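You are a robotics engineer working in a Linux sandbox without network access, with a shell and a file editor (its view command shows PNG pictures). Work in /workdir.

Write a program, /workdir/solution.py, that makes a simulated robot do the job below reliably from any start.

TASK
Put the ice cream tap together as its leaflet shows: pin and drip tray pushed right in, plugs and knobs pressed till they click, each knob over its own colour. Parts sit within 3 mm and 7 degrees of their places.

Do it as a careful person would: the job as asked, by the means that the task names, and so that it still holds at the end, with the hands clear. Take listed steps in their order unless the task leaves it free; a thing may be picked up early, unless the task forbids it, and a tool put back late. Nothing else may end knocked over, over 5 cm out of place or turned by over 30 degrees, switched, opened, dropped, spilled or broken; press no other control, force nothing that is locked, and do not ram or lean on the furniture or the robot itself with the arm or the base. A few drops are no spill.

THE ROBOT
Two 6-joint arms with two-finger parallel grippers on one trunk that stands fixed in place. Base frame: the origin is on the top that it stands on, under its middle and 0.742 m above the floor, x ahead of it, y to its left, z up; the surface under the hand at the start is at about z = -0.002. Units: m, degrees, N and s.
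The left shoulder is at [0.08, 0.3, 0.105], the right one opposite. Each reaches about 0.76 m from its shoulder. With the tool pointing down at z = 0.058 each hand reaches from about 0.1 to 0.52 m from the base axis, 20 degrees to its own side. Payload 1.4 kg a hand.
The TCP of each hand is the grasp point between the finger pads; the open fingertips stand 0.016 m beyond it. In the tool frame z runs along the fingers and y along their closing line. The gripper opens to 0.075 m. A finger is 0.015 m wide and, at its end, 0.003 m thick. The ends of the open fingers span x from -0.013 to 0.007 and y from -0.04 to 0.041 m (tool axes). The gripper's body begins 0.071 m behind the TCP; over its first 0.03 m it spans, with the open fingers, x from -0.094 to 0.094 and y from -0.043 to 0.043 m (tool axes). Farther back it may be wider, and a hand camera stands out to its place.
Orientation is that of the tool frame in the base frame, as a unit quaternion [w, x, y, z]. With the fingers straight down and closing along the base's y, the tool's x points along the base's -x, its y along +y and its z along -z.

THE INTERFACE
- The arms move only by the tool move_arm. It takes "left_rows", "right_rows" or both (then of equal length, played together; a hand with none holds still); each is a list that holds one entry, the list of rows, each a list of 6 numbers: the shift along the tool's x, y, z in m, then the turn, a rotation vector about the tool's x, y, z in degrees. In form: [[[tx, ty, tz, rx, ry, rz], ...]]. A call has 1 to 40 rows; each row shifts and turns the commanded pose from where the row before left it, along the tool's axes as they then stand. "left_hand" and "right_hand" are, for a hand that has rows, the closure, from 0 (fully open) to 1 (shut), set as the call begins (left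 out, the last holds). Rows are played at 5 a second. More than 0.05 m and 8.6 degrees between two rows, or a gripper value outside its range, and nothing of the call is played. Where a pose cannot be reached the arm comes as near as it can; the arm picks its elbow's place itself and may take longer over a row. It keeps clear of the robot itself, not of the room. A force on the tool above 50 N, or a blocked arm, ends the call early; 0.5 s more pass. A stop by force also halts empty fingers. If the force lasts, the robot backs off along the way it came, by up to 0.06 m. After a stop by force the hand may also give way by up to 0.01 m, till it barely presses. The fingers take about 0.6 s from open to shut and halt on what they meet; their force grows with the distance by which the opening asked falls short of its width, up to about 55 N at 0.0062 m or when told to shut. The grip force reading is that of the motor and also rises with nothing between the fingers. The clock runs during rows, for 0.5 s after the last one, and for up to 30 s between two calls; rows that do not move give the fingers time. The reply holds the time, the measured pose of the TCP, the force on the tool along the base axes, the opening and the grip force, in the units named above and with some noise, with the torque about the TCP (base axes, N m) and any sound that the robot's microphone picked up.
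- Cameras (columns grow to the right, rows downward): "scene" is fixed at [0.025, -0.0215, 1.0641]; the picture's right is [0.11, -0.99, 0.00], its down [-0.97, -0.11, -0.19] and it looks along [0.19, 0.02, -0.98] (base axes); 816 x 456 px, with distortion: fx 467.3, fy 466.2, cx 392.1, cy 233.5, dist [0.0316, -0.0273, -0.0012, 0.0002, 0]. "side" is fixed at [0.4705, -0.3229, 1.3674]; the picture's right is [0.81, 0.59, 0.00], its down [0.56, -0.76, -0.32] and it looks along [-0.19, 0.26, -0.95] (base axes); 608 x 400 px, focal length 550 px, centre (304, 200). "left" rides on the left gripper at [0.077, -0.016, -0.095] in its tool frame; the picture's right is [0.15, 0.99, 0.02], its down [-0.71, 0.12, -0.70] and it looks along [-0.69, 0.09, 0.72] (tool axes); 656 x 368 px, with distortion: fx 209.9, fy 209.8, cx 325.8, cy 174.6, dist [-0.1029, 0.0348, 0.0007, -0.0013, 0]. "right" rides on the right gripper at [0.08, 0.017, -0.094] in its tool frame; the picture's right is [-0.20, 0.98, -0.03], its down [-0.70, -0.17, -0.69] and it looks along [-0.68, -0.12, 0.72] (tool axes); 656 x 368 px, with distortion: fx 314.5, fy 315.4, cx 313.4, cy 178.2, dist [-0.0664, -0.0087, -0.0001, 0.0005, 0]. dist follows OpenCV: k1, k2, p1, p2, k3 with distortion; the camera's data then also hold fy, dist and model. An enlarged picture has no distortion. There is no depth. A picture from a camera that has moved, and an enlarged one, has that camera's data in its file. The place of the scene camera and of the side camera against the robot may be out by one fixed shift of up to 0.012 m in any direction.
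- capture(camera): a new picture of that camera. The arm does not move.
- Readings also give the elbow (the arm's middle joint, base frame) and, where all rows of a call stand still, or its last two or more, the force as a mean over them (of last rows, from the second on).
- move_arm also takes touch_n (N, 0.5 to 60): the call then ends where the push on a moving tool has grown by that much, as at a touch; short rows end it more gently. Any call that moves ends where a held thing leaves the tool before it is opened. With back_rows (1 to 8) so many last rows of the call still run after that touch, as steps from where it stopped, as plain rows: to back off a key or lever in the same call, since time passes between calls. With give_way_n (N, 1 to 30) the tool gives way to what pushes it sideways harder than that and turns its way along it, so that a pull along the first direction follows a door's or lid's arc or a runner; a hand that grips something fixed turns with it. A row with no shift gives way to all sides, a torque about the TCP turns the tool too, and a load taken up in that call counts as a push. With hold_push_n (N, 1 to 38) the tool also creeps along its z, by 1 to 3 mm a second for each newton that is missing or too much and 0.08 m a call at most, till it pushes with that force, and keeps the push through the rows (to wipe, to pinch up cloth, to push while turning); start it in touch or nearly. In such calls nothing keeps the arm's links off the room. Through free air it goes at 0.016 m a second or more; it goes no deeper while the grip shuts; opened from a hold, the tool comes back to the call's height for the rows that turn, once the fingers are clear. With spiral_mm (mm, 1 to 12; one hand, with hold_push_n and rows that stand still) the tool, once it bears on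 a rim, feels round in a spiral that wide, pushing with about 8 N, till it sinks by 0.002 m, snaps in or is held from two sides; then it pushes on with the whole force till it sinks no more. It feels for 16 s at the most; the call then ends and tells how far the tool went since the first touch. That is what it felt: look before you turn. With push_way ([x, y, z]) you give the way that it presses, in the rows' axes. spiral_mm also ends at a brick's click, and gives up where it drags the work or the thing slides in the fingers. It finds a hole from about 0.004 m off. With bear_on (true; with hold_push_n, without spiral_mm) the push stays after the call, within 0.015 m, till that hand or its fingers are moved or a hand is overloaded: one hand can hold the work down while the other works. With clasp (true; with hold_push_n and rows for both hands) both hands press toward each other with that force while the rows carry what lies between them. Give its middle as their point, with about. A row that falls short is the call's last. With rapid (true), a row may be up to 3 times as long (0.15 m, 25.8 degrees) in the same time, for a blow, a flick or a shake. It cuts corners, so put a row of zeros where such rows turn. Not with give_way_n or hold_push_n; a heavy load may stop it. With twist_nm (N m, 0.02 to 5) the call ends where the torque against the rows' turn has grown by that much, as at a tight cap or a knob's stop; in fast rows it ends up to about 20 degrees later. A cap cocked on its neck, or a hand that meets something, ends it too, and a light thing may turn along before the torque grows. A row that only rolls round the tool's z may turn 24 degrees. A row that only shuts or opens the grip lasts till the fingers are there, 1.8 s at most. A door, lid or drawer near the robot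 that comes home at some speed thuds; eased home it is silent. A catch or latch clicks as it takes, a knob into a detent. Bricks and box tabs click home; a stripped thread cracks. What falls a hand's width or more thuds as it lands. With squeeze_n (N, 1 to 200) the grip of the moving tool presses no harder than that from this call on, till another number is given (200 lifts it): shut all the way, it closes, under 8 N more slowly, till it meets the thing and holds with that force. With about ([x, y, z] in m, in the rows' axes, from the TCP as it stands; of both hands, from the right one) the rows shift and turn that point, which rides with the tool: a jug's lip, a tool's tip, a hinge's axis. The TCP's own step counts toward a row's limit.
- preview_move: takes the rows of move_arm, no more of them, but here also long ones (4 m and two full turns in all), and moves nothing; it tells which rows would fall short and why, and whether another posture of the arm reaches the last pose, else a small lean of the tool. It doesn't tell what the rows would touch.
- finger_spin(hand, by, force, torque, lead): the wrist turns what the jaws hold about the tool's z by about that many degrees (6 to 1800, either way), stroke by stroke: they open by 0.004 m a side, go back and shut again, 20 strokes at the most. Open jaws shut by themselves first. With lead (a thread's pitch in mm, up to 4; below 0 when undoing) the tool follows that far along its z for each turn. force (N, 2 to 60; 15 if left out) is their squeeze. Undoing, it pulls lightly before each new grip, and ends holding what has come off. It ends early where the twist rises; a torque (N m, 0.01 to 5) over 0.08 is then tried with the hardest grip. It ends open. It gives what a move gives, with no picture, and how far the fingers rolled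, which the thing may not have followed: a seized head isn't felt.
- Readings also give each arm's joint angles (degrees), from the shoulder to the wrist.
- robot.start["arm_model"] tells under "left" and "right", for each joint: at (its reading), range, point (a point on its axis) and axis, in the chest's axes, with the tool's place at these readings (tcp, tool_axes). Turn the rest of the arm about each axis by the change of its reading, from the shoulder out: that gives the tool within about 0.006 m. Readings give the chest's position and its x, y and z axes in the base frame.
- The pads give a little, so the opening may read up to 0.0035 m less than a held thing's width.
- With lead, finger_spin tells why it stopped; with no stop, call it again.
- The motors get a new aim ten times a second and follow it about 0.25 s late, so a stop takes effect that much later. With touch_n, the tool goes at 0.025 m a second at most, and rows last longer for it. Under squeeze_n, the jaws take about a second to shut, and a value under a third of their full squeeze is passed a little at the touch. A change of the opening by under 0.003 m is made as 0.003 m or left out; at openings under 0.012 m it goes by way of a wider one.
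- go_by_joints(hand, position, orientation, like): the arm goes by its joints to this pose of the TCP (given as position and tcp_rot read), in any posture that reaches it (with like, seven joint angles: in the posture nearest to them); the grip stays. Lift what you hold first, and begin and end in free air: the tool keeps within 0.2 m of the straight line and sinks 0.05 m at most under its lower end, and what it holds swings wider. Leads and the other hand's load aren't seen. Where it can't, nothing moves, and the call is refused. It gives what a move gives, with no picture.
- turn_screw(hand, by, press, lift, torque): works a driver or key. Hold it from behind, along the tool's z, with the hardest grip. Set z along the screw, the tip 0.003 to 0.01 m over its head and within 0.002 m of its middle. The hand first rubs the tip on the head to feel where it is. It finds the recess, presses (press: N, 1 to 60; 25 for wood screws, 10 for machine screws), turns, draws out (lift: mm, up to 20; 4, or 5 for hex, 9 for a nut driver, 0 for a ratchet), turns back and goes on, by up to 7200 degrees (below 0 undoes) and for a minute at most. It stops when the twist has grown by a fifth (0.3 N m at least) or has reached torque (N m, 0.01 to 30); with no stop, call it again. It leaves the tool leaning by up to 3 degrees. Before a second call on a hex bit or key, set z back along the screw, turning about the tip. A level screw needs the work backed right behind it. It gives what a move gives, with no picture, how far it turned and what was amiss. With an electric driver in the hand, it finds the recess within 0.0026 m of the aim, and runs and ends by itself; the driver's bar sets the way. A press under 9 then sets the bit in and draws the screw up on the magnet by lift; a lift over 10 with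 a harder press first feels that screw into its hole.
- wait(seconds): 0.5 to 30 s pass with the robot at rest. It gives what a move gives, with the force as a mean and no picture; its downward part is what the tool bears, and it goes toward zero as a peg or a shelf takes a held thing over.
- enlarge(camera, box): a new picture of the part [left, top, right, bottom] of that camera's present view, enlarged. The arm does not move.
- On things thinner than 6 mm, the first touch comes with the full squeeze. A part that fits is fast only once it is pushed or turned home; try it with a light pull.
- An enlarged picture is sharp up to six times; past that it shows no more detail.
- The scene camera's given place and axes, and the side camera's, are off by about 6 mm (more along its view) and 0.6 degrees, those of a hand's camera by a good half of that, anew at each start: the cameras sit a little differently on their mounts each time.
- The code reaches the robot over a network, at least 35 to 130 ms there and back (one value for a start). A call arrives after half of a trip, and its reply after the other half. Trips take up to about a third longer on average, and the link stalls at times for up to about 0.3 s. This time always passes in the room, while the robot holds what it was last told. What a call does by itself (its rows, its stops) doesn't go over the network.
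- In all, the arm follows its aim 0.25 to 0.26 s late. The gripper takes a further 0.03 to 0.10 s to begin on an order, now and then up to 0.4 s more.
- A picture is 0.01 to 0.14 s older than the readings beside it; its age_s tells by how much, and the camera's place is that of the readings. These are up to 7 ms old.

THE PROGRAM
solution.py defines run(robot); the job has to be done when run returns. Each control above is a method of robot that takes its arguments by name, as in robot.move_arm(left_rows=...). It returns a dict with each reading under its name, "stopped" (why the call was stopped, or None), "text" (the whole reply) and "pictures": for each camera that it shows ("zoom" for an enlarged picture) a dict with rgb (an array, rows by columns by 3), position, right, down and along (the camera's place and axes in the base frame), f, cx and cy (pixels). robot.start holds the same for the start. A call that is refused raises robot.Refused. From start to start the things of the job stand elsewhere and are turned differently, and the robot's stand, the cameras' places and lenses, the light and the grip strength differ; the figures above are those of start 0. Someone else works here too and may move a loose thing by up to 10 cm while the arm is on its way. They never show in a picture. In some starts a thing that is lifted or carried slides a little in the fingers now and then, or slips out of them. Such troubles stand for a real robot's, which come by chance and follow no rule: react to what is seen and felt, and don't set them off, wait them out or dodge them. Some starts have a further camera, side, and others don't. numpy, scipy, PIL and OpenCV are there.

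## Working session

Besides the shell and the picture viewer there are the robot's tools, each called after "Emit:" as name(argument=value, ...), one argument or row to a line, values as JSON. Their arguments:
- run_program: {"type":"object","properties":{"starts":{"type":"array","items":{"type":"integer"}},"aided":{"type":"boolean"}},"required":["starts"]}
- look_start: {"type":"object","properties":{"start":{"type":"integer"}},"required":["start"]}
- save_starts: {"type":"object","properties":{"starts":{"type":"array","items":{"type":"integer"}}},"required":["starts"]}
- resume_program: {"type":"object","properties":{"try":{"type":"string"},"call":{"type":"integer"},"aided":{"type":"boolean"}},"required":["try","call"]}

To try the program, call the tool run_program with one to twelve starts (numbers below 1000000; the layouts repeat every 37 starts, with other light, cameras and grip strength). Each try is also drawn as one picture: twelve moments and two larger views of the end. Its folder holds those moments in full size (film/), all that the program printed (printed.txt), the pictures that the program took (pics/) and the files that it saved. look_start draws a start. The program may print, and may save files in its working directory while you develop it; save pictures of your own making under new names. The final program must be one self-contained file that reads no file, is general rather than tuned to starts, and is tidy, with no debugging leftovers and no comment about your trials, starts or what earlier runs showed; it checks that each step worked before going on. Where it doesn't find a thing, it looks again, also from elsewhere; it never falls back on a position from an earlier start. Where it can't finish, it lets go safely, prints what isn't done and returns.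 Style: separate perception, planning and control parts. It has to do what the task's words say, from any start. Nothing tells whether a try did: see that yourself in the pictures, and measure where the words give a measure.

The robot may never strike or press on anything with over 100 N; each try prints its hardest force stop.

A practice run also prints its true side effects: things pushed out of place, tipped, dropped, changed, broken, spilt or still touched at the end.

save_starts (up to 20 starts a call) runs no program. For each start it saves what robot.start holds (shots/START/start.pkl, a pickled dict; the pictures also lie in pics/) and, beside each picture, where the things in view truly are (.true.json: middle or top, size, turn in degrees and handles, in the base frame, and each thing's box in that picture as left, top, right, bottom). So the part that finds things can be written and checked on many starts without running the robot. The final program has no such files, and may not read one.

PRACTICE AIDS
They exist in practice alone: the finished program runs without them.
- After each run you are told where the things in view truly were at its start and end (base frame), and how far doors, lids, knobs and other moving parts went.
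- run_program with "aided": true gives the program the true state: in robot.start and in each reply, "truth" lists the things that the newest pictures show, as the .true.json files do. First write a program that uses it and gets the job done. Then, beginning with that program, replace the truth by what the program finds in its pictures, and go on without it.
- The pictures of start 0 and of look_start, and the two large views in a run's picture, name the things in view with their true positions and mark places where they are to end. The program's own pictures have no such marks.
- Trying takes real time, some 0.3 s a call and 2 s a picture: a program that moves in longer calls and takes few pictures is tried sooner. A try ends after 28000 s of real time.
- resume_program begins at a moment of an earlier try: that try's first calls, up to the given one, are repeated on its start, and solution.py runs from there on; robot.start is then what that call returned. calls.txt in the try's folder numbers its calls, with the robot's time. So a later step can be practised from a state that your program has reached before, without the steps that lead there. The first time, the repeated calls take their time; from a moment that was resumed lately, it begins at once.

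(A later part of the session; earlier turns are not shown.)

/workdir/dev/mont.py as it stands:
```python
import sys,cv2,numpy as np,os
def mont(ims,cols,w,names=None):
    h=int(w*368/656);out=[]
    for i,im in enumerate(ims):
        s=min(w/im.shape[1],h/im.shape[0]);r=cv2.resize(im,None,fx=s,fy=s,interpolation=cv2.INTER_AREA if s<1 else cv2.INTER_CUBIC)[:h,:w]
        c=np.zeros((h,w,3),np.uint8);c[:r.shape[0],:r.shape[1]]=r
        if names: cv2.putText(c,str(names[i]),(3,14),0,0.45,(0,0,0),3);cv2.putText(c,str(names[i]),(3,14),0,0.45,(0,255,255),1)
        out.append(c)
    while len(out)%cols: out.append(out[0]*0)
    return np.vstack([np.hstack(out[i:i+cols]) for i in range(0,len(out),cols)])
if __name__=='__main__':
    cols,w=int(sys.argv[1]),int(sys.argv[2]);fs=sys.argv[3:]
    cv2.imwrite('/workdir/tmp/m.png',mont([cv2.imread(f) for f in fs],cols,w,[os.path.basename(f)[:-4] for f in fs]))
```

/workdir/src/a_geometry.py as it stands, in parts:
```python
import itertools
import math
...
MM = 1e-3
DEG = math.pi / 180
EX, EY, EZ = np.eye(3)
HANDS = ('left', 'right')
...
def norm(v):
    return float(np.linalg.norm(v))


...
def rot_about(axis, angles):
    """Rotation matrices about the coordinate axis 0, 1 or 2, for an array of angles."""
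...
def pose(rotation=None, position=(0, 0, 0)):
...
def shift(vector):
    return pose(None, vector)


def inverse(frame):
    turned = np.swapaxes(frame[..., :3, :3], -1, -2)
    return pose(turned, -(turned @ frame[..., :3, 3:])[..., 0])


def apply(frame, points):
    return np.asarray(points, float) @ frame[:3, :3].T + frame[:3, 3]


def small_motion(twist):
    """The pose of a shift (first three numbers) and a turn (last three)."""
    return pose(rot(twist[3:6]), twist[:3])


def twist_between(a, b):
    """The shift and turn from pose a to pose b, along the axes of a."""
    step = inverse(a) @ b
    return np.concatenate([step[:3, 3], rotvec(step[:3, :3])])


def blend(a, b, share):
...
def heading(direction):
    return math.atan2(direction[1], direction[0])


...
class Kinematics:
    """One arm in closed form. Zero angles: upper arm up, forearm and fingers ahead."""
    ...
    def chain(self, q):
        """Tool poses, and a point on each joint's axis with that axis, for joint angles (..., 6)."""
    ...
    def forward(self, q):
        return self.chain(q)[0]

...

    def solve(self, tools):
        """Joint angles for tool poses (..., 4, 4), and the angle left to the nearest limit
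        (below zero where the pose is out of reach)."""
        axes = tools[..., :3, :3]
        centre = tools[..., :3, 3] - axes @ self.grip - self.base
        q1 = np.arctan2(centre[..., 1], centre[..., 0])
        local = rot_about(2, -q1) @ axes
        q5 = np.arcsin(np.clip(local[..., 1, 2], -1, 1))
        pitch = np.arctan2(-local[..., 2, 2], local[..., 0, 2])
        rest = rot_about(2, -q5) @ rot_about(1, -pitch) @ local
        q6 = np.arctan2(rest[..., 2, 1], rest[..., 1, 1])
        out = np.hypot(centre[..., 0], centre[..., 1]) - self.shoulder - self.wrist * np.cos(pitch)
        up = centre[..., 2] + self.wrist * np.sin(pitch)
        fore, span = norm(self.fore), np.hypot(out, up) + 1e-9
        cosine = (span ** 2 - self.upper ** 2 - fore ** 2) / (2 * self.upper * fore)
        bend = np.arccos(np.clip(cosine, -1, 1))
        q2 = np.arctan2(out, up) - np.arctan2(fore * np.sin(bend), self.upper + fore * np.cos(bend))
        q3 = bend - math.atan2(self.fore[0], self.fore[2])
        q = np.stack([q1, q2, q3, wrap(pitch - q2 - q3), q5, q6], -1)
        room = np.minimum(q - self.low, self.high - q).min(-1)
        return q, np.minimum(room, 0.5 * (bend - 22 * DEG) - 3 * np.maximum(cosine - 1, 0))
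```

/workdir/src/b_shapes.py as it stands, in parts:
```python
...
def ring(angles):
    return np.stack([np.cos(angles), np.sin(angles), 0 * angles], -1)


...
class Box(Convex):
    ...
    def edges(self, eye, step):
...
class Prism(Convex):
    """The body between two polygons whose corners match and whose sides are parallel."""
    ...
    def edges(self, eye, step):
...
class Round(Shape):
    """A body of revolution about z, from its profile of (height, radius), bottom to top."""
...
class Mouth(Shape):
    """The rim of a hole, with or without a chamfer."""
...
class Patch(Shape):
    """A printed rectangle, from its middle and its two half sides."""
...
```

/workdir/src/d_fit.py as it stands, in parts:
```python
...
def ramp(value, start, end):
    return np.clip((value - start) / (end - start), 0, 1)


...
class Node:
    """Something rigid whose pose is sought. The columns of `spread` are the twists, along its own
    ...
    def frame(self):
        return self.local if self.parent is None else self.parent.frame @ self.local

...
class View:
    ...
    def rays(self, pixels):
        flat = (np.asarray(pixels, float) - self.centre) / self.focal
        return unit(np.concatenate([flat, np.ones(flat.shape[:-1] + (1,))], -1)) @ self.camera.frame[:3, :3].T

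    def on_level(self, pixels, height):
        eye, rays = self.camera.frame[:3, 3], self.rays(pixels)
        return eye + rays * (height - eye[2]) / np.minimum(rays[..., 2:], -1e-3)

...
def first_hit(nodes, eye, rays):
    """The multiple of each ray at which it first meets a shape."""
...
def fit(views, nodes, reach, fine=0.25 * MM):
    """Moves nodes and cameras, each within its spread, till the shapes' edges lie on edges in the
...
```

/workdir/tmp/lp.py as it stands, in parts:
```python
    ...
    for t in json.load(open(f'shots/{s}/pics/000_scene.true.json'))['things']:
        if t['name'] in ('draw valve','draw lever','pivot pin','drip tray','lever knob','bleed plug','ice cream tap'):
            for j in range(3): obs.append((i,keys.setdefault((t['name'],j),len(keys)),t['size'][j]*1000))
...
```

```bash
cd /workdir && python3 - <<'EOF'
s=open('src/a_geometry.py').read()
s=s.replace('''    def solve(self, tools):
        """Joint angles for tool poses (..., 4, 4), and the angle left to the nearest limit
        (below zero where the pose is out of reach)."""''','''    def solve(self, tools, offsets=0.0):
        """Joint angles, less `offsets`, for tool poses (..., 4, 4), and the angle left to the nearest
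        limit (below zero where the pose is out of reach)."""''')
s=s.replace("q5, q6], -1)\n","q5, q6], -1) - offsets\n")
s=s.replace('''    return np.asarray(points, float) @ frame[:3, :3].T + frame[:3, 3]
''','''    return np.asarray(points, float) @ frame[:3, :3].T + frame[:3, 3]


def apply_each(frames, points):
    return points @ np.swapaxes(frames[..., :3, :3], -1, -2) + frames[..., None, :3, 3]


def spin(angles):
    return pose(rot_about(2, angles))


def corners(low, high):
    return np.array(list(itertools.product(*zip(low, high))), float)
''')
open('src/a_geometry.py','w').write(s)
EOF
cat > src/c_models.py <<'EOF'
from b_shapes import *

# ======================================================================================
# The tap, its parts and the gripper, in millimetres at their usual size.
# The tap's frame: origin on the table under the middle bore, x to the back, y to the left.
# ======================================================================================

TOP, FRONT, PLATE = 114.6, -60.0, 3.0
ROWS = (55.0, 0.0, -55.0)
PLUG_X, HINGE_X, HINGE_Z = 40.0, -33.0, 9.8
LUG_INNER, LUG_OUTER = 10.75, 19.65
HOLES = np.array([(0, y, 13.25) for y in ROWS] + [(PLUG_X, y, 8.25) for y in ROWS[::2]])
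FLAVOURS = ('vanilla', 'berry', 'cocoa')


def label(y, colour):
    return Patch((FRONT - 0.2, y, TOP - 24.3), (0, 0, 15), (0, 25, 0), colour)


def tap_shapes(flavours=(None,) * 3):
    shapes = [Box((FRONT, -90, TOP - 62.3), (58, 90, TOP), None, 3.4, creases=False)]
    shapes += [Mouth((x, y, TOP), EZ, radius, 'black', 1.55, 1.7) for x, y, radius in HOLES]
    for y, flavour in zip(ROWS, flavours):
        shapes.append(label(y, flavour))
        for right, left in ((y - LUG_OUTER, y - LUG_INNER), (y + LUG_INNER, y + LUG_OUTER)):
            shapes.append(Box((-46, right, TOP - 0.25), (-20, left, TOP + 20.8), None, 0.8))
            shapes.append(Mouth((HINGE_X, right, TOP + HINGE_Z), -EY, 5, None))
    return shapes


def finger_shapes(side):
    """One finger; y counts from its pad. Each cut is z, the greatest and least x, the inner and outer y."""
    cuts = [(16, 7, -5.9, 0.02, 2.74), (12, 7.1, -9.55, 0.07, 3.38), (-12.15, 7.29, -29.2, 0.74, 7.74),
            (-42, 8.27, -61.6, 3.73, 19.5)]
    faces = [[(a, side * near, z), (a, side * far, z), (b, side * far, z), (b, side * near, z)]
             for z, a, b, near, far in cuts]
    return [Prism(faces[k], faces[k + 1], 'black', (k == 0, False)) for k in range(3)]


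def octagon(radius, z):
    return ring((np.arange(8) + 0.5) * math.pi / 4) * radius + EZ * z


def rounded_rectangle(half_x, half_y, radius, z):
    angles = np.array([quarter * 90 + k for quarter in range(4) for k in (0, 45, 90)]) * DEG
    centres = np.repeat([[1, 1, 0], [-1, 1, 0], [-1, -1, 0], [1, -1, 0]], 3, 0) * [half_x - radius, half_y - radius, 0]
    return centres + ring(angles) * radius + EZ * z


FINGERS = {side: finger_shapes(side) for side in (-1, 1)}
PALM = [Box((-100, -72, -95), (10, 72, -42), None)]


class Kind:
    """A kind of part. `rests` are the turns (degrees about x, then y) in which it can lie on the
    table, the usual ones first; `fold` is how often it looks the same in one turn about its z."""

    def __init__(self, name, shapes, fold, rests):
        self.name, self.shapes, self.fold = name, shapes, fold
        self.colour = next((shape.colour for shape in shapes if shape.colour not in (None, 'shade')), None)
        self.skin = np.concatenate([shape.edges(np.array([900.0, 700, 30]), 5)[0] for shape in shapes])
        self.middle = (self.skin.min(0) + self.skin.max(0)) / 2 * EZ
        self.radius = float(np.linalg.norm(self.skin - self.middle, axis=1).max())
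        self.rests = [rot_about(1, y * DEG) @ rot_about(0, x * DEG) for x, y in rests]

    def resting(self, rest, place, yaw, scale):
        """Its pose when it lies with its middle over a place on the table."""
        turn = rot_about(2, yaw) @ self.rests[rest]
        lift = -((self.skin - self.middle) @ self.rests[rest][2]).min()
        return pose(turn, place + (EZ * lift - turn @ self.middle) * scale * MM)


ROUND = 24
VALVE = Kind('valve', [Round([(0, 11.5), (1.5, 13), (57.7, 13), (57.7, 6), (68.6, 6), (68.6, 13), (84.2, 13),
                              (86, 11.2)], 'blue')], ROUND, [(0, 0), (0, 90)])
PLUG = Kind('plug', [Round([(0, 6.7), (1.2, 7.9), (23.7, 7.9), (23.7, 10.8), (37.1, 10.8), (39, 8.9)], 'orange')],
            ROUND, [(0, 83), (0, 0), (0, 180)])
KNOBS = {flavour: Kind(flavour + ' knob', [Round([(0, 12.1), (0.4, 12.5), (30, 12.5), (34, 8.5)], flavour, True),
                                           Mouth((0, 0, 0), -EZ, 5.7, None)], ROUND, [(0, 90), (0, 0), (0, 180)])
         for flavour in FLAVOURS}
LEVER = Kind('lever', [Box((-12, -10, 0), (12, 10, 20), None, 1), Box((11, -5.7, 6.4), (26.5, 5.7, 13), None, 1),
                       Round([(20, 6), (54.6, 6), (54.6, 4.3), (62.5, 4.4), (64, 3.2)], None, True),
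                       Mouth((0, 10, 10), EY, 3.35, 'shade'), Mouth((0, -10, 10), -EY, 3.35, 'shade', 1.6, 1.6)],
             1, [(0, 0), (90, 0), (-90, 0), (0, -90)])
PIN = Kind('pin', [Round([(0, 1.6), (6, 3), (149.5, 3)], None), Prism(octagon(9.9, 149.5), octagon(9.9, 174), 'black')],
           8, [(0, 87.5)])
TRAY = Kind('drip tray', [Prism(rounded_rectangle(34, 80, 5, 0), rounded_rectangle(34, 80, 5, 20), 'black')],
            2, [(0, 0)])
STOCK = {VALVE: 3, PLUG: 2, LEVER: 3, PIN: 1, TRAY: 1, **dict.fromkeys(KNOBS.values(), 1)}
EOF
cat > src/e_calibration.py <<'EOF'
from c_models import *
from d_fit import *

# ======================================================================================
# Perception: where the hands and their cameras truly are, learnt from pictures of the tap
# ======================================================================================


def camera_pose(picture):
    u, _, v = np.linalg.svd(np.array([picture['right'], picture['down'], picture['along']], float).T)
    return pose(u @ v, picture['position'])


class Arm:
    """What an arm reads, and how its true pose differs from that."""

    # The errors: joint offsets, joint play that fades as the arm moves on, sag under the arm's own
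    # weight, the twist of the arm's foot, and the twist of the camera on its bracket.
    OFFSET, PLAY, SAG, FOOT, BRACKET = (slice(k, k + 6) for k in range(0, 30, 6))
    SPREAD = np.concatenate([np.array([1.5, 1.5, 1.5, 3, 3, 4]) * DEG, np.array([1, 1, 1, 2, 2, 2]) * 0.08 * DEG,
                             np.array([0.01, 0.2, 0.2, 0.6, 0.6, 0.6]) * DEG,
                             [3 * MM] * 3, [0.7 * DEG] * 3, [4 * MM] * 3, [0.4 * DEG] * 3])
    LINK_WEIGHTS = np.array([0, 10, 9, 4.5, 4, 7])

    def __init__(self, hand, start):
        self.hand, self.lens = hand, start['pictures'][hand]
        self.mirror = np.ones(6) if hand == 'left' else np.array([-1.0, 1, 1, 1, -1, -1])
        self.kinematics = Kinematics(start['arm_model'][hand], np.array(start['chest position']))
        self.errors, self.white, self.held = np.zeros(len(self.SPREAD)), np.ones(3), None
        self.note(start)
        self.bracket = inverse(self.read) @ camera_pose(self.lens)

    def note(self, reply):
        w, x, y, z = reply[self.hand + '_tcp_rot']
        self.read = pose(Rotation.from_quat([x, y, z, w]).as_matrix(), reply[self.hand + '_position'])
        self.q = self.kinematics.solve(self.read)[0]
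        self.width = reply[self.hand + '_width']
        self.force = np.array(reply.get(self.hand + '_mean force', reply[self.hand + '_force']))

    def bend(self, q, errors):
        """True joint angles less the read ones."""
        tool, points, axes = self.kinematics.chain(q)
        centres = (points + np.concatenate([points[..., 1:, :], tool[..., None, :3, 3]], -2)) / 2
        moments = np.flip(np.cumsum(np.flip(centres * self.LINK_WEIGHTS[:, None], -2), -2), -2)
        levers = moments - points * np.cumsum(self.LINK_WEIGHTS[::-1])[::-1, None]
        torques = levers[..., 0] * axes[..., 1] - levers[..., 1] * axes[..., 0]
        return errors[self.OFFSET] + errors[self.PLAY] + errors[self.SAG] * torques

    def foot(self, errors):
        return shift(self.kinematics.base) @ small_motion(errors[self.FOOT]) @ shift(-self.kinematics.base)

    def tool_at(self, q, errors=None):
        errors = self.errors if errors is None else errors
        return self.foot(errors) @ self.kinematics.forward(q + self.bend(q, errors))

    def mount(self, errors=None):
        return self.bracket @ small_motion((self.errors if errors is None else errors)[self.BRACKET])

    def joints_for(self, tools, rounds=2):
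        """The joint readings at which the tool truly has these poses, and the room left to a limit."""
        tools = inverse(self.foot(self.errors)) @ tools
        q, room = self.kinematics.solve(tools, self.bend(np.array([0, 0.3, 0, 1, 0, 0]), self.errors))
        for _ in range(rounds):
            q, room = self.kinematics.solve(tools, self.bend(q, self.errors))
        return q, room

    @property
    def tool(self):
        return self.tool_at(self.q)


class Calibration:
    """One estimate, with its covariance, of the tap's place, turn and size and of both arms' errors."""

    NOISE = np.diag([0.15 * MM] * 3 + [0.04 * DEG] * 3) ** 2

    def __init__(self, arms):
        count = len(Arm.SPREAD)
        self.span = {arm: slice(5 + i * count, 5 + (i + 1) * count) for i, arm in enumerate(arms)}
        self.state = np.concatenate([[0, 0, 0, 0, 1.0]] + [arm.errors for arm in arms])
        self.covariance = np.diag(np.concatenate([[1, 1, 0.01, 3, 0.05]] + [Arm.SPREAD] * len(arms)) ** 2)
        for arm in arms:
            arm.errors = self.state[self.span[arm]]

    @property
    def tap(self):
        return pose(rot_about(2, self.state[3]), self.state[:3])

    @property
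    def scale(self):
        return float(self.state[4])

    def indices(self, arm, which):
        return np.arange(len(self.state))[self.span[arm]][which]

    def set_bracket(self, arm, camera):
        at = self.indices(arm, Arm.BRACKET)
        self.state[at] = twist_between(arm.bracket, camera.frame)
        self.covariance[np.ix_(at, at)] = camera.covariance[:6, :6] + 9 * self.NOISE

    def travelled(self, arm, angle):
        at, kept = self.indices(arm, Arm.PLAY), math.exp(-angle / 0.8)
        self.state[at] *= kept
        self.covariance[at] *= kept
        self.covariance[:, at] *= kept
        self.covariance[at, at] += (1 - kept ** 2) * Arm.SPREAD[Arm.PLAY] ** 2

    def loosen_tap(self, distance):
        self.covariance[[0, 1, 3], [0, 1, 3]] += np.array([distance, distance, distance / 0.1]) ** 2

    def miss(self, state, sighting):
        """The twist from where a camera was seen to be, against the tap, to where a state puts it."""
        arm, q, seen, _ = sighting
        errors = state[self.span[arm]]
        camera = inverse(pose(rot_about(2, state[3]), state[:3])) @ arm.tool_at(q, errors) @ arm.mount(errors)
        camera[:3, 3] /= state[4]
        return twist_between(seen, camera)

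    def absorb(self, sightings, rounds=2):
        """Takes in sightings: arm, joint readings, camera pose against a tap of usual size, its covariance."""
        state, prior = self.state.copy(), np.linalg.inv(self.covariance)
        normal = prior
        for turn in range(rounds):
            normal, target = prior.copy(), prior @ (self.state - state)
            for sighting in sightings:
                miss, slopes = self.miss(state, sighting), np.zeros((6, len(state)))
                for k in np.r_[:5, self.span[sighting[0]]]:
                    slopes[:, k] = (self.miss(state + 1e-6 * (np.arange(len(state)) == k), sighting) - miss) / 1e-6
                weight = np.linalg.inv(sighting[3] + self.NOISE)
                if turn >= rounds / 2:
                    weight /= 1 + miss @ weight @ miss / 30
                normal += slopes.T @ weight @ slopes
                target -= slopes.T @ weight @ miss
            state += np.linalg.solve(normal, target)
        self.state[:], self.covariance = state, np.linalg.inv(normal)


class HandView(View):
    """A picture from a hand's camera, with that hand's fingers where they then were."""

    def __init__(self, arm, picture, others):
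        super().__init__(picture, arm.white, None)
        self.arm, self.width = arm, arm.width
        self.q = arm.kinematics.solve(camera_pose(picture) @ inverse(arm.bracket))[0]
        self.postures = {other: other.q for other in others}
        self.anchor()

    def anchor(self, play=0.0, frame=None):
        """Puts the camera where the arm's model has it, free to be off by about `play` (m)."""
        mount = self.arm.mount()
        self.camera = Node(self.arm.tool_at(self.q) @ mount if frame is None else frame, [play] * 3 + [5 * play] * 3)
        self.tool = Node(inverse(mount), shapes=PALM, parent=self.camera, traced=False)
        self.gripper = [self.tool] + [Node(shift(EY * side * self.width / 2), shapes=shapes, parent=self.tool,
                                           traced=False) for side, shapes in FINGERS.items()]

    def sighting(self, tap):
        seen = inverse(tap.frame) @ self.camera.frame
        seen[:3, 3] /= tap.scale
        return self.arm, self.q, seen, self.camera.covariance[:6, :6]


def colour_cast(views):
    """The colour that these views give to what is grey, which most of a room is."""
    colours = np.concatenate([view.rgb[::6, ::6].reshape(-1, 3) for view in views])
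    colours = colours[(colours.mean(1) > np.median(colours) * 0.7) & (colours.max(1) < 250)]
    return np.median(colours / colours.mean(1, keepdims=True), 0)


def find_bracket(arm, views):
    """The camera's pose on the tool, from the fingers as views with different backgrounds show them."""
    camera = Node(arm.bracket, Arm.SPREAD[Arm.BRACKET])
    plain = copy.copy(views[0])
    plain.camera, plain.rgb = camera, sum(view.rgb for view in views) / len(views)
    fingers = [Node(shift(EY * side * plain.width / 2), shapes=shapes) for side, shapes in FINGERS.items()]
    fit([plain], fingers, 10 * MM)
    return camera


def dark_discs(view, height):
    """Place and radius of the dark, round patches in a view, taken to lie at that height."""
    grey, found = view.rgb.mean(2), []
    bright = cv2.blur(cv2.dilate(grey, np.ones((61, 61))), (31, 31))
    for outline in cv2.findContours((grey < 0.42 * bright).astype(np.uint8), cv2.RETR_LIST, cv2.CHAIN_APPROX_NONE)[0]:
        if len(outline) >= 12:
            flat = (view.on_level(outline[:, 0], height)[:, :2] / MM).astype(np.float32)
            (x, y), radius = cv2.minEnclosingCircle(flat)
            if 4 < radius < 20 and cv2.contourArea(flat) > 0.5 * math.pi * radius ** 2:
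                found.append((x * MM + 1j * y * MM, radius * MM))
    return np.array([f[0] for f in found], complex), np.array([f[1] for f in found])


def spot_tap(view, table, scale):
    """The tap's rough pose from the pattern of its five holes in one view, or None."""
    height = table + TOP * scale * MM
    places, radii = dark_discs(view, height)
    holes, best = (HOLES[:, 0] + 1j * HOLES[:, 1]) * scale * MM, None
    for (i, j), (a, b) in itertools.product(itertools.permutations(range(len(places)), 2), ((0, 2), (0, 4), (2, 3))):
        turn = (places[j] - places[i]) / (holes[b] - holes[a])
        if not 0.75 < abs(turn) < 1.3:
            continue
        origin = places[i] - turn * holes[a]
        misses = np.hypot(np.abs((origin + turn * holes)[:, None] - places),
                          1.5 * (HOLES[:, 2:] * scale * MM * abs(turn) - radii)).min(1) / (6 * MM)
        score = np.minimum(misses, 1.5).sum()
        if (misses < 1).sum() >= 4 and (best is None or score < best[0]):
            best = score, origin, turn
    if best is None:
        return None
    _, origin, turn = best
    eye = view.camera.frame[:3, 3]
    top = eye + (np.array([origin.real, origin.imag, height]) - eye) / abs(turn)
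    return pose(rot_about(2, np.angle(turn)), top - EZ * TOP * scale * MM)
EOF
sed -i 's/^import itertools/import copy\nimport itertools/' src/a_geometry.py
cat > dev/off.py <<'EOF'
import sys,json,glob;sys.path.insert(0,'/workdir/dev')
from shapefit import *
from e_calibration import *
def load(s,verbose=False):
    st,D=pickle.load(open(f'/workdir/runs/00{8 if s else 7}_start{s}/data.pkl','rb'))
    arms={h:Arm(h,st) for h in HANDS};cal=Calibration(list(arms.values()));views=[]
    for d in D:
        if d['tag']!='survey' or abs(d['q'][5])<1: continue
        for h,a in arms.items(): a.q=d['Q'][h];a.width=d['W'][h]
        views.append(HandView(arms[d['cam']],d,arms.values()))
    for a in arms.values():
        vs=[v for v in views if v.arm is a];a.white=colour_cast(vs)
        for v in vs: v.rgb/=a.white.astype(np.float32)
        cal.set_bracket(a,find_bracket(a,vs))
    S=[];shapes=tap_shapes()
    for i,v in enumerate(views):
        v.anchor();F=spot_tap(v,0,1)
        if F is None: continue
        v.anchor(.02);tap=Node(F,shapes=shapes);fit([v],[tap]+v.gripper,5*MM,.4*MM)
        if verbose: print(i,round(tap.support,2),tap.points,end='; ')
        if tap.support>.33: S.append(v.sighting(tap));cal.state[[0,1,3]]=*F[:2,3],heading(F[:3,0])
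    x,P=cal.state.copy(),cal.covariance.copy();cal.absorb(S,6)
    S=[]
    for i,v in enumerate(views):
        v.anchor(.005);tap=Node(cal.tap,shapes=shapes,scale=cal.scale);fit([v],[tap]+v.gripper,5*MM,.4*MM)
        if tap.support>.4 and tap.points>60: S.append(v.sighting(tap))
    cal.state[:]=x;cal.covariance=P;cal.absorb(S,6)
    if verbose:
        print('\n',s,len(S),'tap',cal.state[:3],round(cal.state[3]/DEG,1),round(cal.scale,3))
        for a in arms.values(): e=a.errors;print('   ',(e[:6]/DEG).round(1),(e[12:18]/DEG).round(2),(e[18:21]/MM).round(1),(e[21:24]/DEG).round(1),(e[24:27]/MM).round(1),(e[27:]/DEG).round(1))
    for v in views: v.anchor()
    return st,arms,cal,views
if __name__=='__main__':
    for s in sys.argv[1:]:
        t=time.time();o=load(int(s),True)
        for v in o[3]: v.rgb=v.rgb.astype(np.float16)
        pickle.dump(o,open(f'/workdir/tmp/sv{s}.pkl','wb'))
    print(time.time()-t)
EOF
export OMP_NUM_THREADS=1; python3 dev/off.py 0 1 2 3 5 7 8 9 14 16 17 19
```

```text
1 0.7 427; 8 0.76 429; 
 0 6 tap [ 0.3933  0.0155 -0.0033] 10.3 0.988
    [-0.6  0.3 -0.3 -2.   0.1  3.4] [ 0.    0.03 -0.02 -0.04  0.32  0.12] [-0.3 -0.7  0.5] [ 0.3 -0.8 -0.1] [-1.5 -3.4 -3.5] [-0.1 -0.1  0.2]
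    [-0.3 -0.2  0.1 -0.1  0.4 -1.8] [ 0.    0.    0.01 -0.01  0.    0.  ] [ 0.3  0.7 -0.2] [-0.4 -0.6 -0.1] [-0.9 -2.8 -8.4] [0.  0.1 0. ]
3 0.31 398; 12 0.69 621; 14 0.78 375; 
 1 4 tap [ 0.3961  0.0461 -0.0013] 4.3 0.987
    [0. 0. 0. 0. 0. 0.] [0. 0. 0. 0. 0. 0.] [0. 0. 0.] [0. 0. 0.] [-0.8 -2.9 -0. ] [ 0. -0.  0.]
    [-0.  -1.1 -0.1 -0.5 -1.1 -1.3] [ 0.    0.16  0.01 -0.15 -0.17  0.34] [-0.   0.   0.1] [-0.8 -0.8 -0. ] [-0.  -1.2  2.7] [-0.1 -0.3 -0. ]
3 0.72 477; 5 0.66 454; 12 0.76 612; 14 0.55 473; 
 2 10 tap [ 0.3805 -0.0366 -0.013 ] 1.3 0.999
    [-0.  -0.4  0.2 -1.3  1.9  0.2] [0.   0.07 0.02 0.   0.12 0.19] [-0.  -1.7 -0.2] [ 0.2 -0.4 -0. ] [-4.6  0.2  1.6] [-0.   0.3  0. ]
    [ 0.   1.4 -0.5 -1.9 -0.7 -5.1] [ 0.    0.06 -0.04 -0.02 -0.08 -0.24] [0.  1.7 1.4] [-0.4 -1.2  0. ] [0.9 0.5 0.7] [ 0.1 -0.3 -0.3]
3 0.83 534; 5 0.74 419; 11 0.7 460; 12 0.73 572; 14 0.72 440; 15 0.67 417; 
 3 9 tap [ 0.4038 -0.0838 -0.0036] -10.9 1.007
    [ 0.9 -0.6 -0.2 -0.2 -2.6 -2.1] [ 0.    0.13 -0.02 -0.02 -0.11  0.17] [ 0.2  2.1 -0. ] [ 0.5 -0.7  0.2] [-1.3  0.3  0.4] [ 0.1  0.1 -0. ]
    [-0.5  0.6 -0.3 -0.6  1.9 -2.5] [ 0.    0.01 -0.03 -0.    0.09  0.22] [-0.2 -2.1  0.4] [-0.3 -1.  -0.1] [-1.5  0.4 -2. ] [ 0.3 -0.1 -0.1]
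2 0.83 232; 3 0.77 437; 5 0.72 467; 11 0.73 396; 14 0.74 517; 
 5 10 tap [ 0.4219 -0.0228 -0.0038] 14.9 0.953
    [ 0.7 -0.4 -0.1 -1.3 -0.  -0.8] [0.   0.01 0.   0.06 0.41 0.24] [0.5 1.2 0. ] [0.4 0.  0.1] [-0.4 -2.1  3.2] [-0.4 -0.2 -0.1]
    [ 0.6  0.7 -0.5 -3.2 -0.3 -0. ] [ 0.    0.04 -0.04 -0.03  0.45  0.05] [-0.5 -1.2  0.3] [-0.2 -0.9  0.1] [ 0.4 -0.8  8.1] [-0.1 -0.1 -0. ]
11 0.74 512; 
 7 2 tap [ 0.4222 -0.1261  0.003 ] 10.2 1.048
    [0. 0. 0. 0. 0. 0.] [0. 0. 0. 0. 0. 0.] [0. 0. 0.] [0. 0. 0.] [ 4.  -1.6 -0.9] [ 0.1  0.  -0.3]
    [-0.   0.1  0.4  0.2 -1.5 -1. ] [ 0.   -0.01  0.04 -0.    0.01  0.02] [-0.  -0.  -0.3] [-0.   0.1 -0. ] [-1.2 -0.8 -2.2] [ 0.1 -0.   0.3]
3 0.76 457; 5 0.72 457; 12 0.28 499; 
 8 5 tap [ 0.3693  0.0343 -0.0069] 8.8 0.985
    [-0.   0.6 -0.4 -2.6  2.2 -2. ] [ 0.   -0.02 -0.04 -0.04  0.29  0.13] [-0.  -0.   0.6] [ 0.2 -0.7 -0. ] [ 1.7 -1.1  3. ] [-0.1  0.  -0.3]
    [0. 0. 0. 0. 0. 0.] [0. 0. 0. 0. 0. 0.] [0. 0. 0.] [0. 0. 0.] [-2.6 -4.5 -0.5] [0.2 0.1 0.3]
2 0.76 330; 3 0.43 467; 5 0.56 412; 12 0.75 600; 14 0.8 399; 
 9 9 tap [ 0.4066 -0.0087 -0.0045] 0.6 1.006
    [-0.8  0.7 -0.8 -2.  -1.5  1.2] [ 0.    0.14 -0.09 -0.08 -0.08 -0.14] [-0.8  1.4  0.5] [ 0.5 -1.  -0.2] [-1.6 -2.9  2.4] [0.4 0.1 0.2]
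    [-1.4 -0.5  0.3  1.7 -0.6 -0.6] [0.   0.04 0.03 0.02 0.17 0.24] [ 0.8 -1.4 -0.1] [-0.3 -0.3 -0.3] [-1.6  1.3  3.9] [-0.2 -0.  -0.3]
3 0.75 392; 4 0.77 500; 5 0.79 287; 11 0.67 574; 14 0.64 280; 15 0.68 425; 
 14 10 tap [ 0.4035 -0.139  -0.0042] 8.4 0.97
    [-0.4 -0.  -0.   2.5  1.   0. ] [ 0.    0.06 -0.    0.03  0.03  0.27] [-0.6 -0.5  0.7] [ 0.8 -0.6 -0.1] [-2.6 -1.5 -1.3] [-0.2 -0.3 -0.1]
    [-1.1 -0.9  0.6  2.8  1.3 -1.8] [ 0.    0.1   0.06 -0.05  0.16  0.36] [ 0.6  0.5 -0.4] [-0.6 -0.6 -0.2] [-5.8 -2.5  1.1] [-0.1 -0.2 -0. ]
3 0.71 481; 5 0.64 328; 12 0.69 541; 14 0.7 447; 15 0.75 398; 
 16 10 tap [ 0.3468 -0.0425 -0.0092] -7.9 0.938
    [-0.6 -0.4  0.5  1.2  2.3  4.6] [0.   0.05 0.04 0.03 0.25 0.13] [-0.2  0.9 -0.2] [ 0.4 -0.7 -0.1] [-0.7  0.2  4.7] [-0.1 -0.   0.2]
    [ 0.2  0.3  0.   1.8 -1.   2.8] [0.   0.01 0.01 0.06 0.42 0.28] [ 0.2 -0.9  1.1] [-0.3 -0.4  0. ] [-1.6 -4.1 -6.5] [-0.4 -0.1 -0.2]
3 0.76 434; 12 0.73 548; 14 0.73 407; 15 0.69 473; 
 17 10 tap [ 0.3768 -0.1193 -0.0083] 5.3 0.925
    [ 0.1  0.1  0.1 -1.  -0.2 -0. ] [0.   0.05 0.01 0.01 0.12 0.17] [-0.4  2.7  0.2] [ 0.4 -0.6  0. ] [ 0.  -3.4  7. ] [-0.2  0.3  0.3]
    [-1.1  0.2 -0.1  0.4  2.1  5. ] [ 0.   -0.   -0.01 -0.04  0.5   0.24] [ 0.4 -2.7  0.5] [-0.3 -0.5 -0.2] [-0.5 -1.7 -2. ] [-0.1 -0.1 -0. ]
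10 0.74 579; 15 0.69 200; 16 0.72 442; 
 19 7 tap [ 0.4339 -0.3536 -0.0033] 8.4 1.031
    [-0.5 -0.   0.1 -0.6 -0.6 -1.5] [ 0.   -0.    0.01 -0.01 -0.01 -0.  ] [-0.6 -0.2 -0.4] [ 0.1 -0.1 -0.1] [-2.1 -7.9  5.5] [ 0.2 -0.1  0. ]
    [-1.  -0.2  0.1  2.2 -0.6 -2.3] [ 0.    0.04  0.01 -0.07  0.09  0.39] [0.6 0.2 0.7] [ 0.  -0.1 -0.2] [-3.1 -2.5 -5.6] [-0.  -0.  -0.1]
1.6053884029388428
```

```bash
cd /workdir && cat > tmp/sw.py <<'EOF'
import sys;sys.path.insert(0,'/workdir/dev')
from off import *
CELL=2.5*MM;O=np.array([-0.05,-0.8]);SH=(340,640)
def open_mask(v):
    m=np.ones(v.rgb.shape[:2],np.uint8);g=np.moveaxis(np.mgrid[2:368:4,2:656:4],0,-1)[...,::-1]
    h=np.isinf(first_hit(v.gripper,v.camera.frame[:3,3],v.rays(g).reshape(-1,3))).reshape(g.shape[:2]).astype(np.uint8)
    return cv2.erode(cv2.resize(h,(656,368),interpolation=0),np.ones((17,17)))
def homog(v,z):
    B=inverse(v.camera.frame);K=np.array([[v.focal,0,v.centre[0]],[0,v.focal,v.centre[1]],[0,0,1]])
    return K@np.column_stack([B[:3,1]*CELL,B[:3,0]*CELL,apply(B,[O[0],O[1],z])])
def sweep(views,table):
    P=[]
    for v in views:
        L=np.log(v.rgb+30);d=cv2.GaussianBlur(L,(0,0),1.5)-cv2.GaussianBlur(L,(0,0),4.5)
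        e=np.sqrt(cv2.GaussianBlur((d*d).sum(2),(0,0),5)+0.03**2);m=open_mask(v).astype(np.float32)
        g=np.moveaxis(np.mgrid[:368,:656],0,-1)[...,::-1];m*=v.rays(g)[...,2]<-.25
        P.append(np.dstack([d/e[...,None]*m[...,None],m]).astype(np.float32))
    best=np.full(SH,-1,np.float32);H=np.zeros(SH,np.float32);one=np.array([[1,1,1,0]],np.float32)
    for z in np.arange(0,.28,.004):
        S=np.zeros(SH+(4,),np.float32);Q=S.copy()
        for v,p in zip(views,P):
            w=cv2.warpPerspective(p,homog(v,table+z),SH[::-1],flags=cv2.WARP_INVERSE_MAP|cv2.INTER_NEAREST);S+=w;Q+=w*w
        N=S[...,3];q=cv2.transform(Q,one);c=cv2.transform(S*S,one)-q
        sc=cv2.blur(c/(N*(N-1)+6),(7,7))
        if z==0: sc0=sc.copy();N0=N;E0=q/np.maximum(N,1)
        up=sc>best;best[up]=sc[up];H[up]=z
    return best,H,N0,E0
out=[]
for s in sys.argv[1:]:
    st,arms,cal,views=pickle.load(open(f'tmp/sv{s}.pkl','rb'))
    for v in views: v.rgb=v.rgb.astype(np.float32)
    t=time.time();best,H,N,E=sweep(views,cal.state[2]);print(time.time()-t)
    im=cv2.applyColorMap((H/.28*255).astype(np.uint8),cv2.COLORMAP_TURBO)*ramp(best,.15,.3)[...,None]+(1-ramp(best,.15,.3))[...,None]*(255-12*N)[...,None]
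    out.append(np.hstack([im,np.dstack([255*np.clip(best*1.5,0,1)]*3)])[::-1,::-1].astype(np.uint8))
cv2.imwrite('tmp/m.png',np.vstack(out))
EOF
export OMP_NUM_THREADS=1; python3 tmp/sw.py 2 14 17
```

```text
Traceback (most recent call last):
  File "/workdir/tmp/sw.py", line 32, in <module>
    t=time.time();best,H,N,E=sweep(views,cal.state[2]);print(time.time()-t)
                             ~~~~~^^^^^^^^^^^^^^^^^^^^
  File "/workdir/tmp/sw.py", line 17, in sweep
    P.append(np.dstack([d/e[...,None]*m[...,None],m]).astype(np.float32))
                        ~~~~~~~~~~~~~^~~~~~~~~~~~
ValueError: operands could not be broadcast together with shapes (373,656,3) (368,656,1) 
```

View /workdir/tmp/m.png

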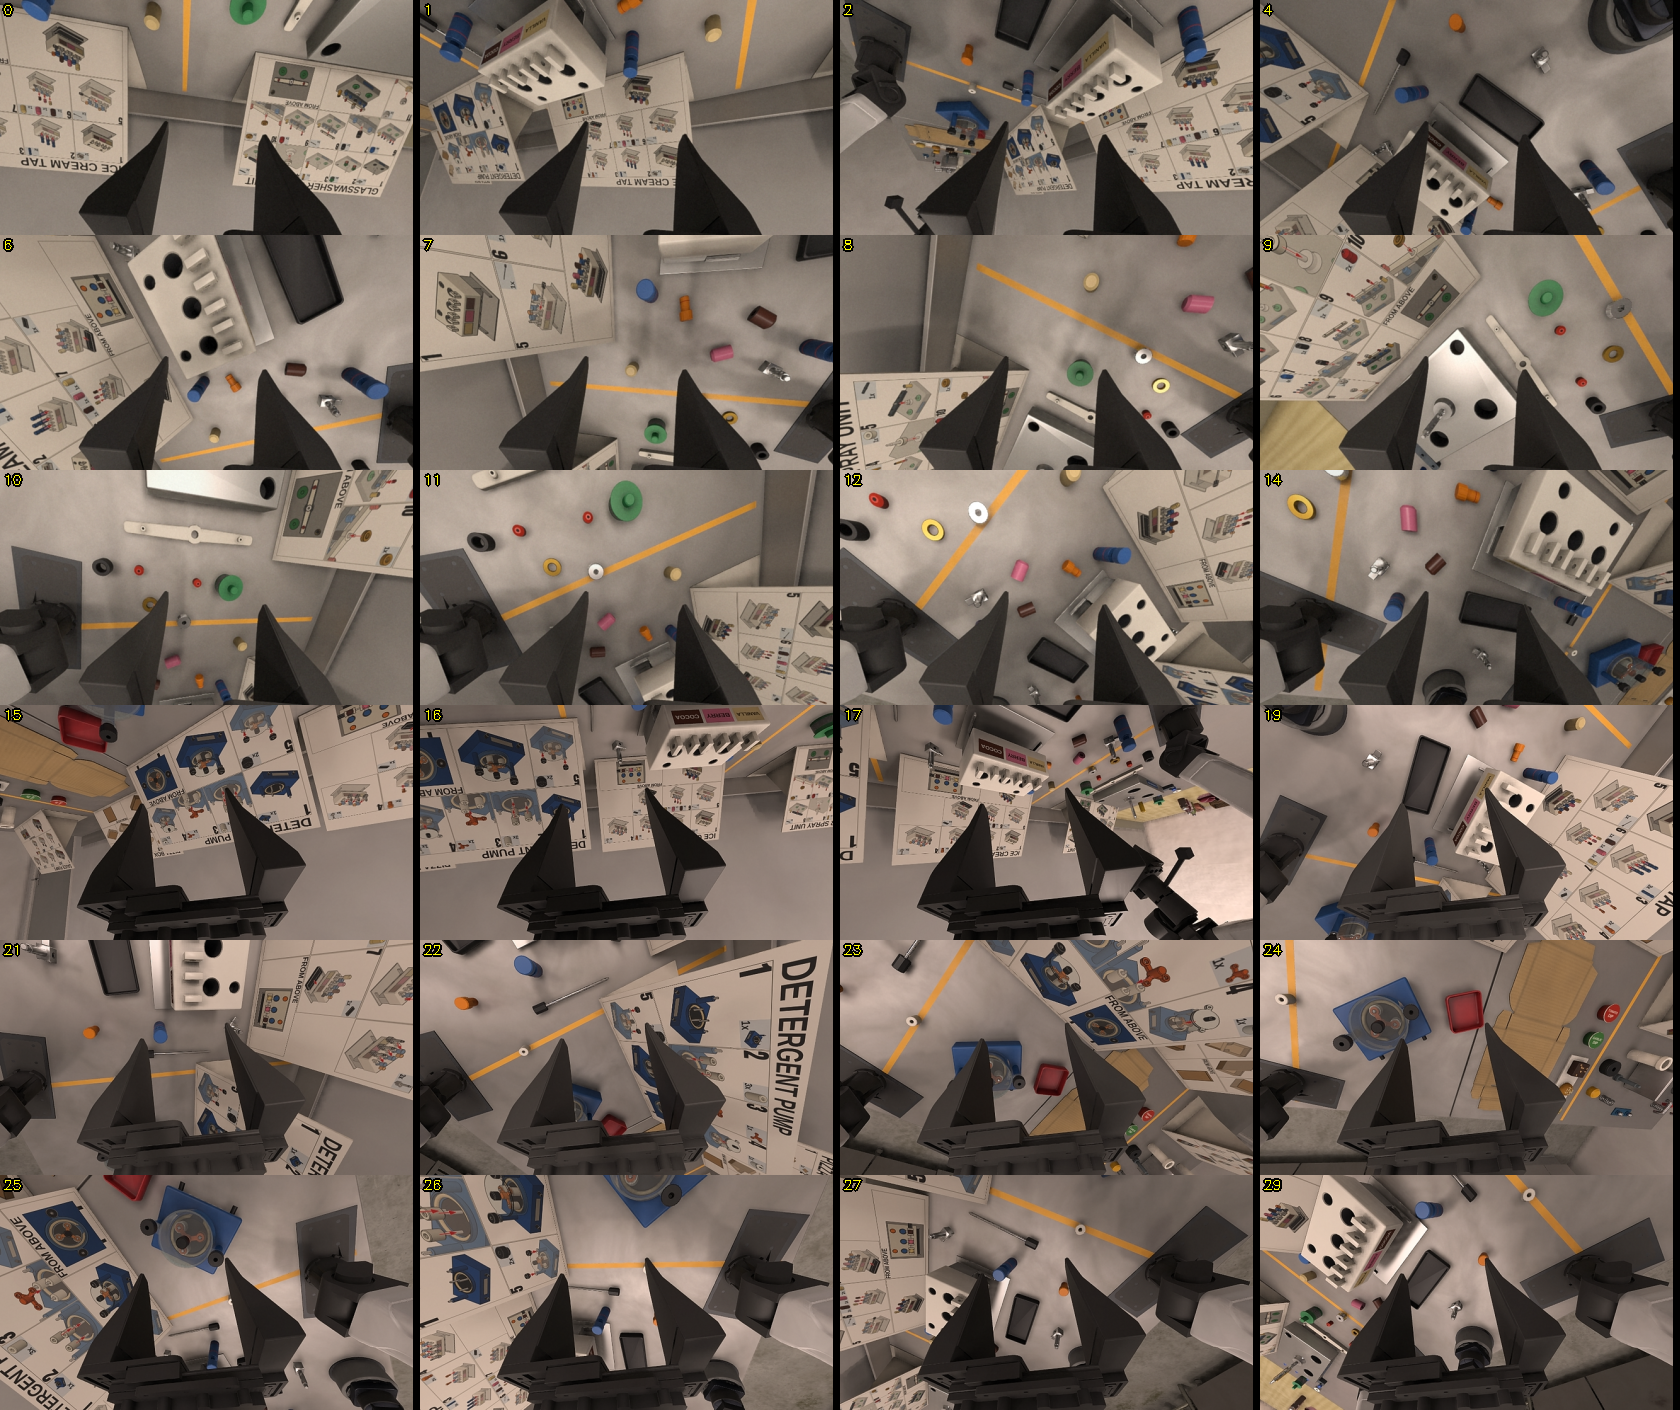

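```bash
cd /workdir && rm tmp/m.png; sed -i 's/2:368:4,2:656:4/2:v.size[1]:4,2:v.size[0]:4/; s/(656,368),interp/tuple(v.size),interp/; s/mgrid\[:368,:656\]/mgrid[:v.size[1],:v.size[0]]/' tmp/sw.py; export OMP_NUM_THREADS=1; python3 tmp/sw.py 2 14 17
```

```text
2.2001938819885254
2.2173237800598145
2.019360065460205
```

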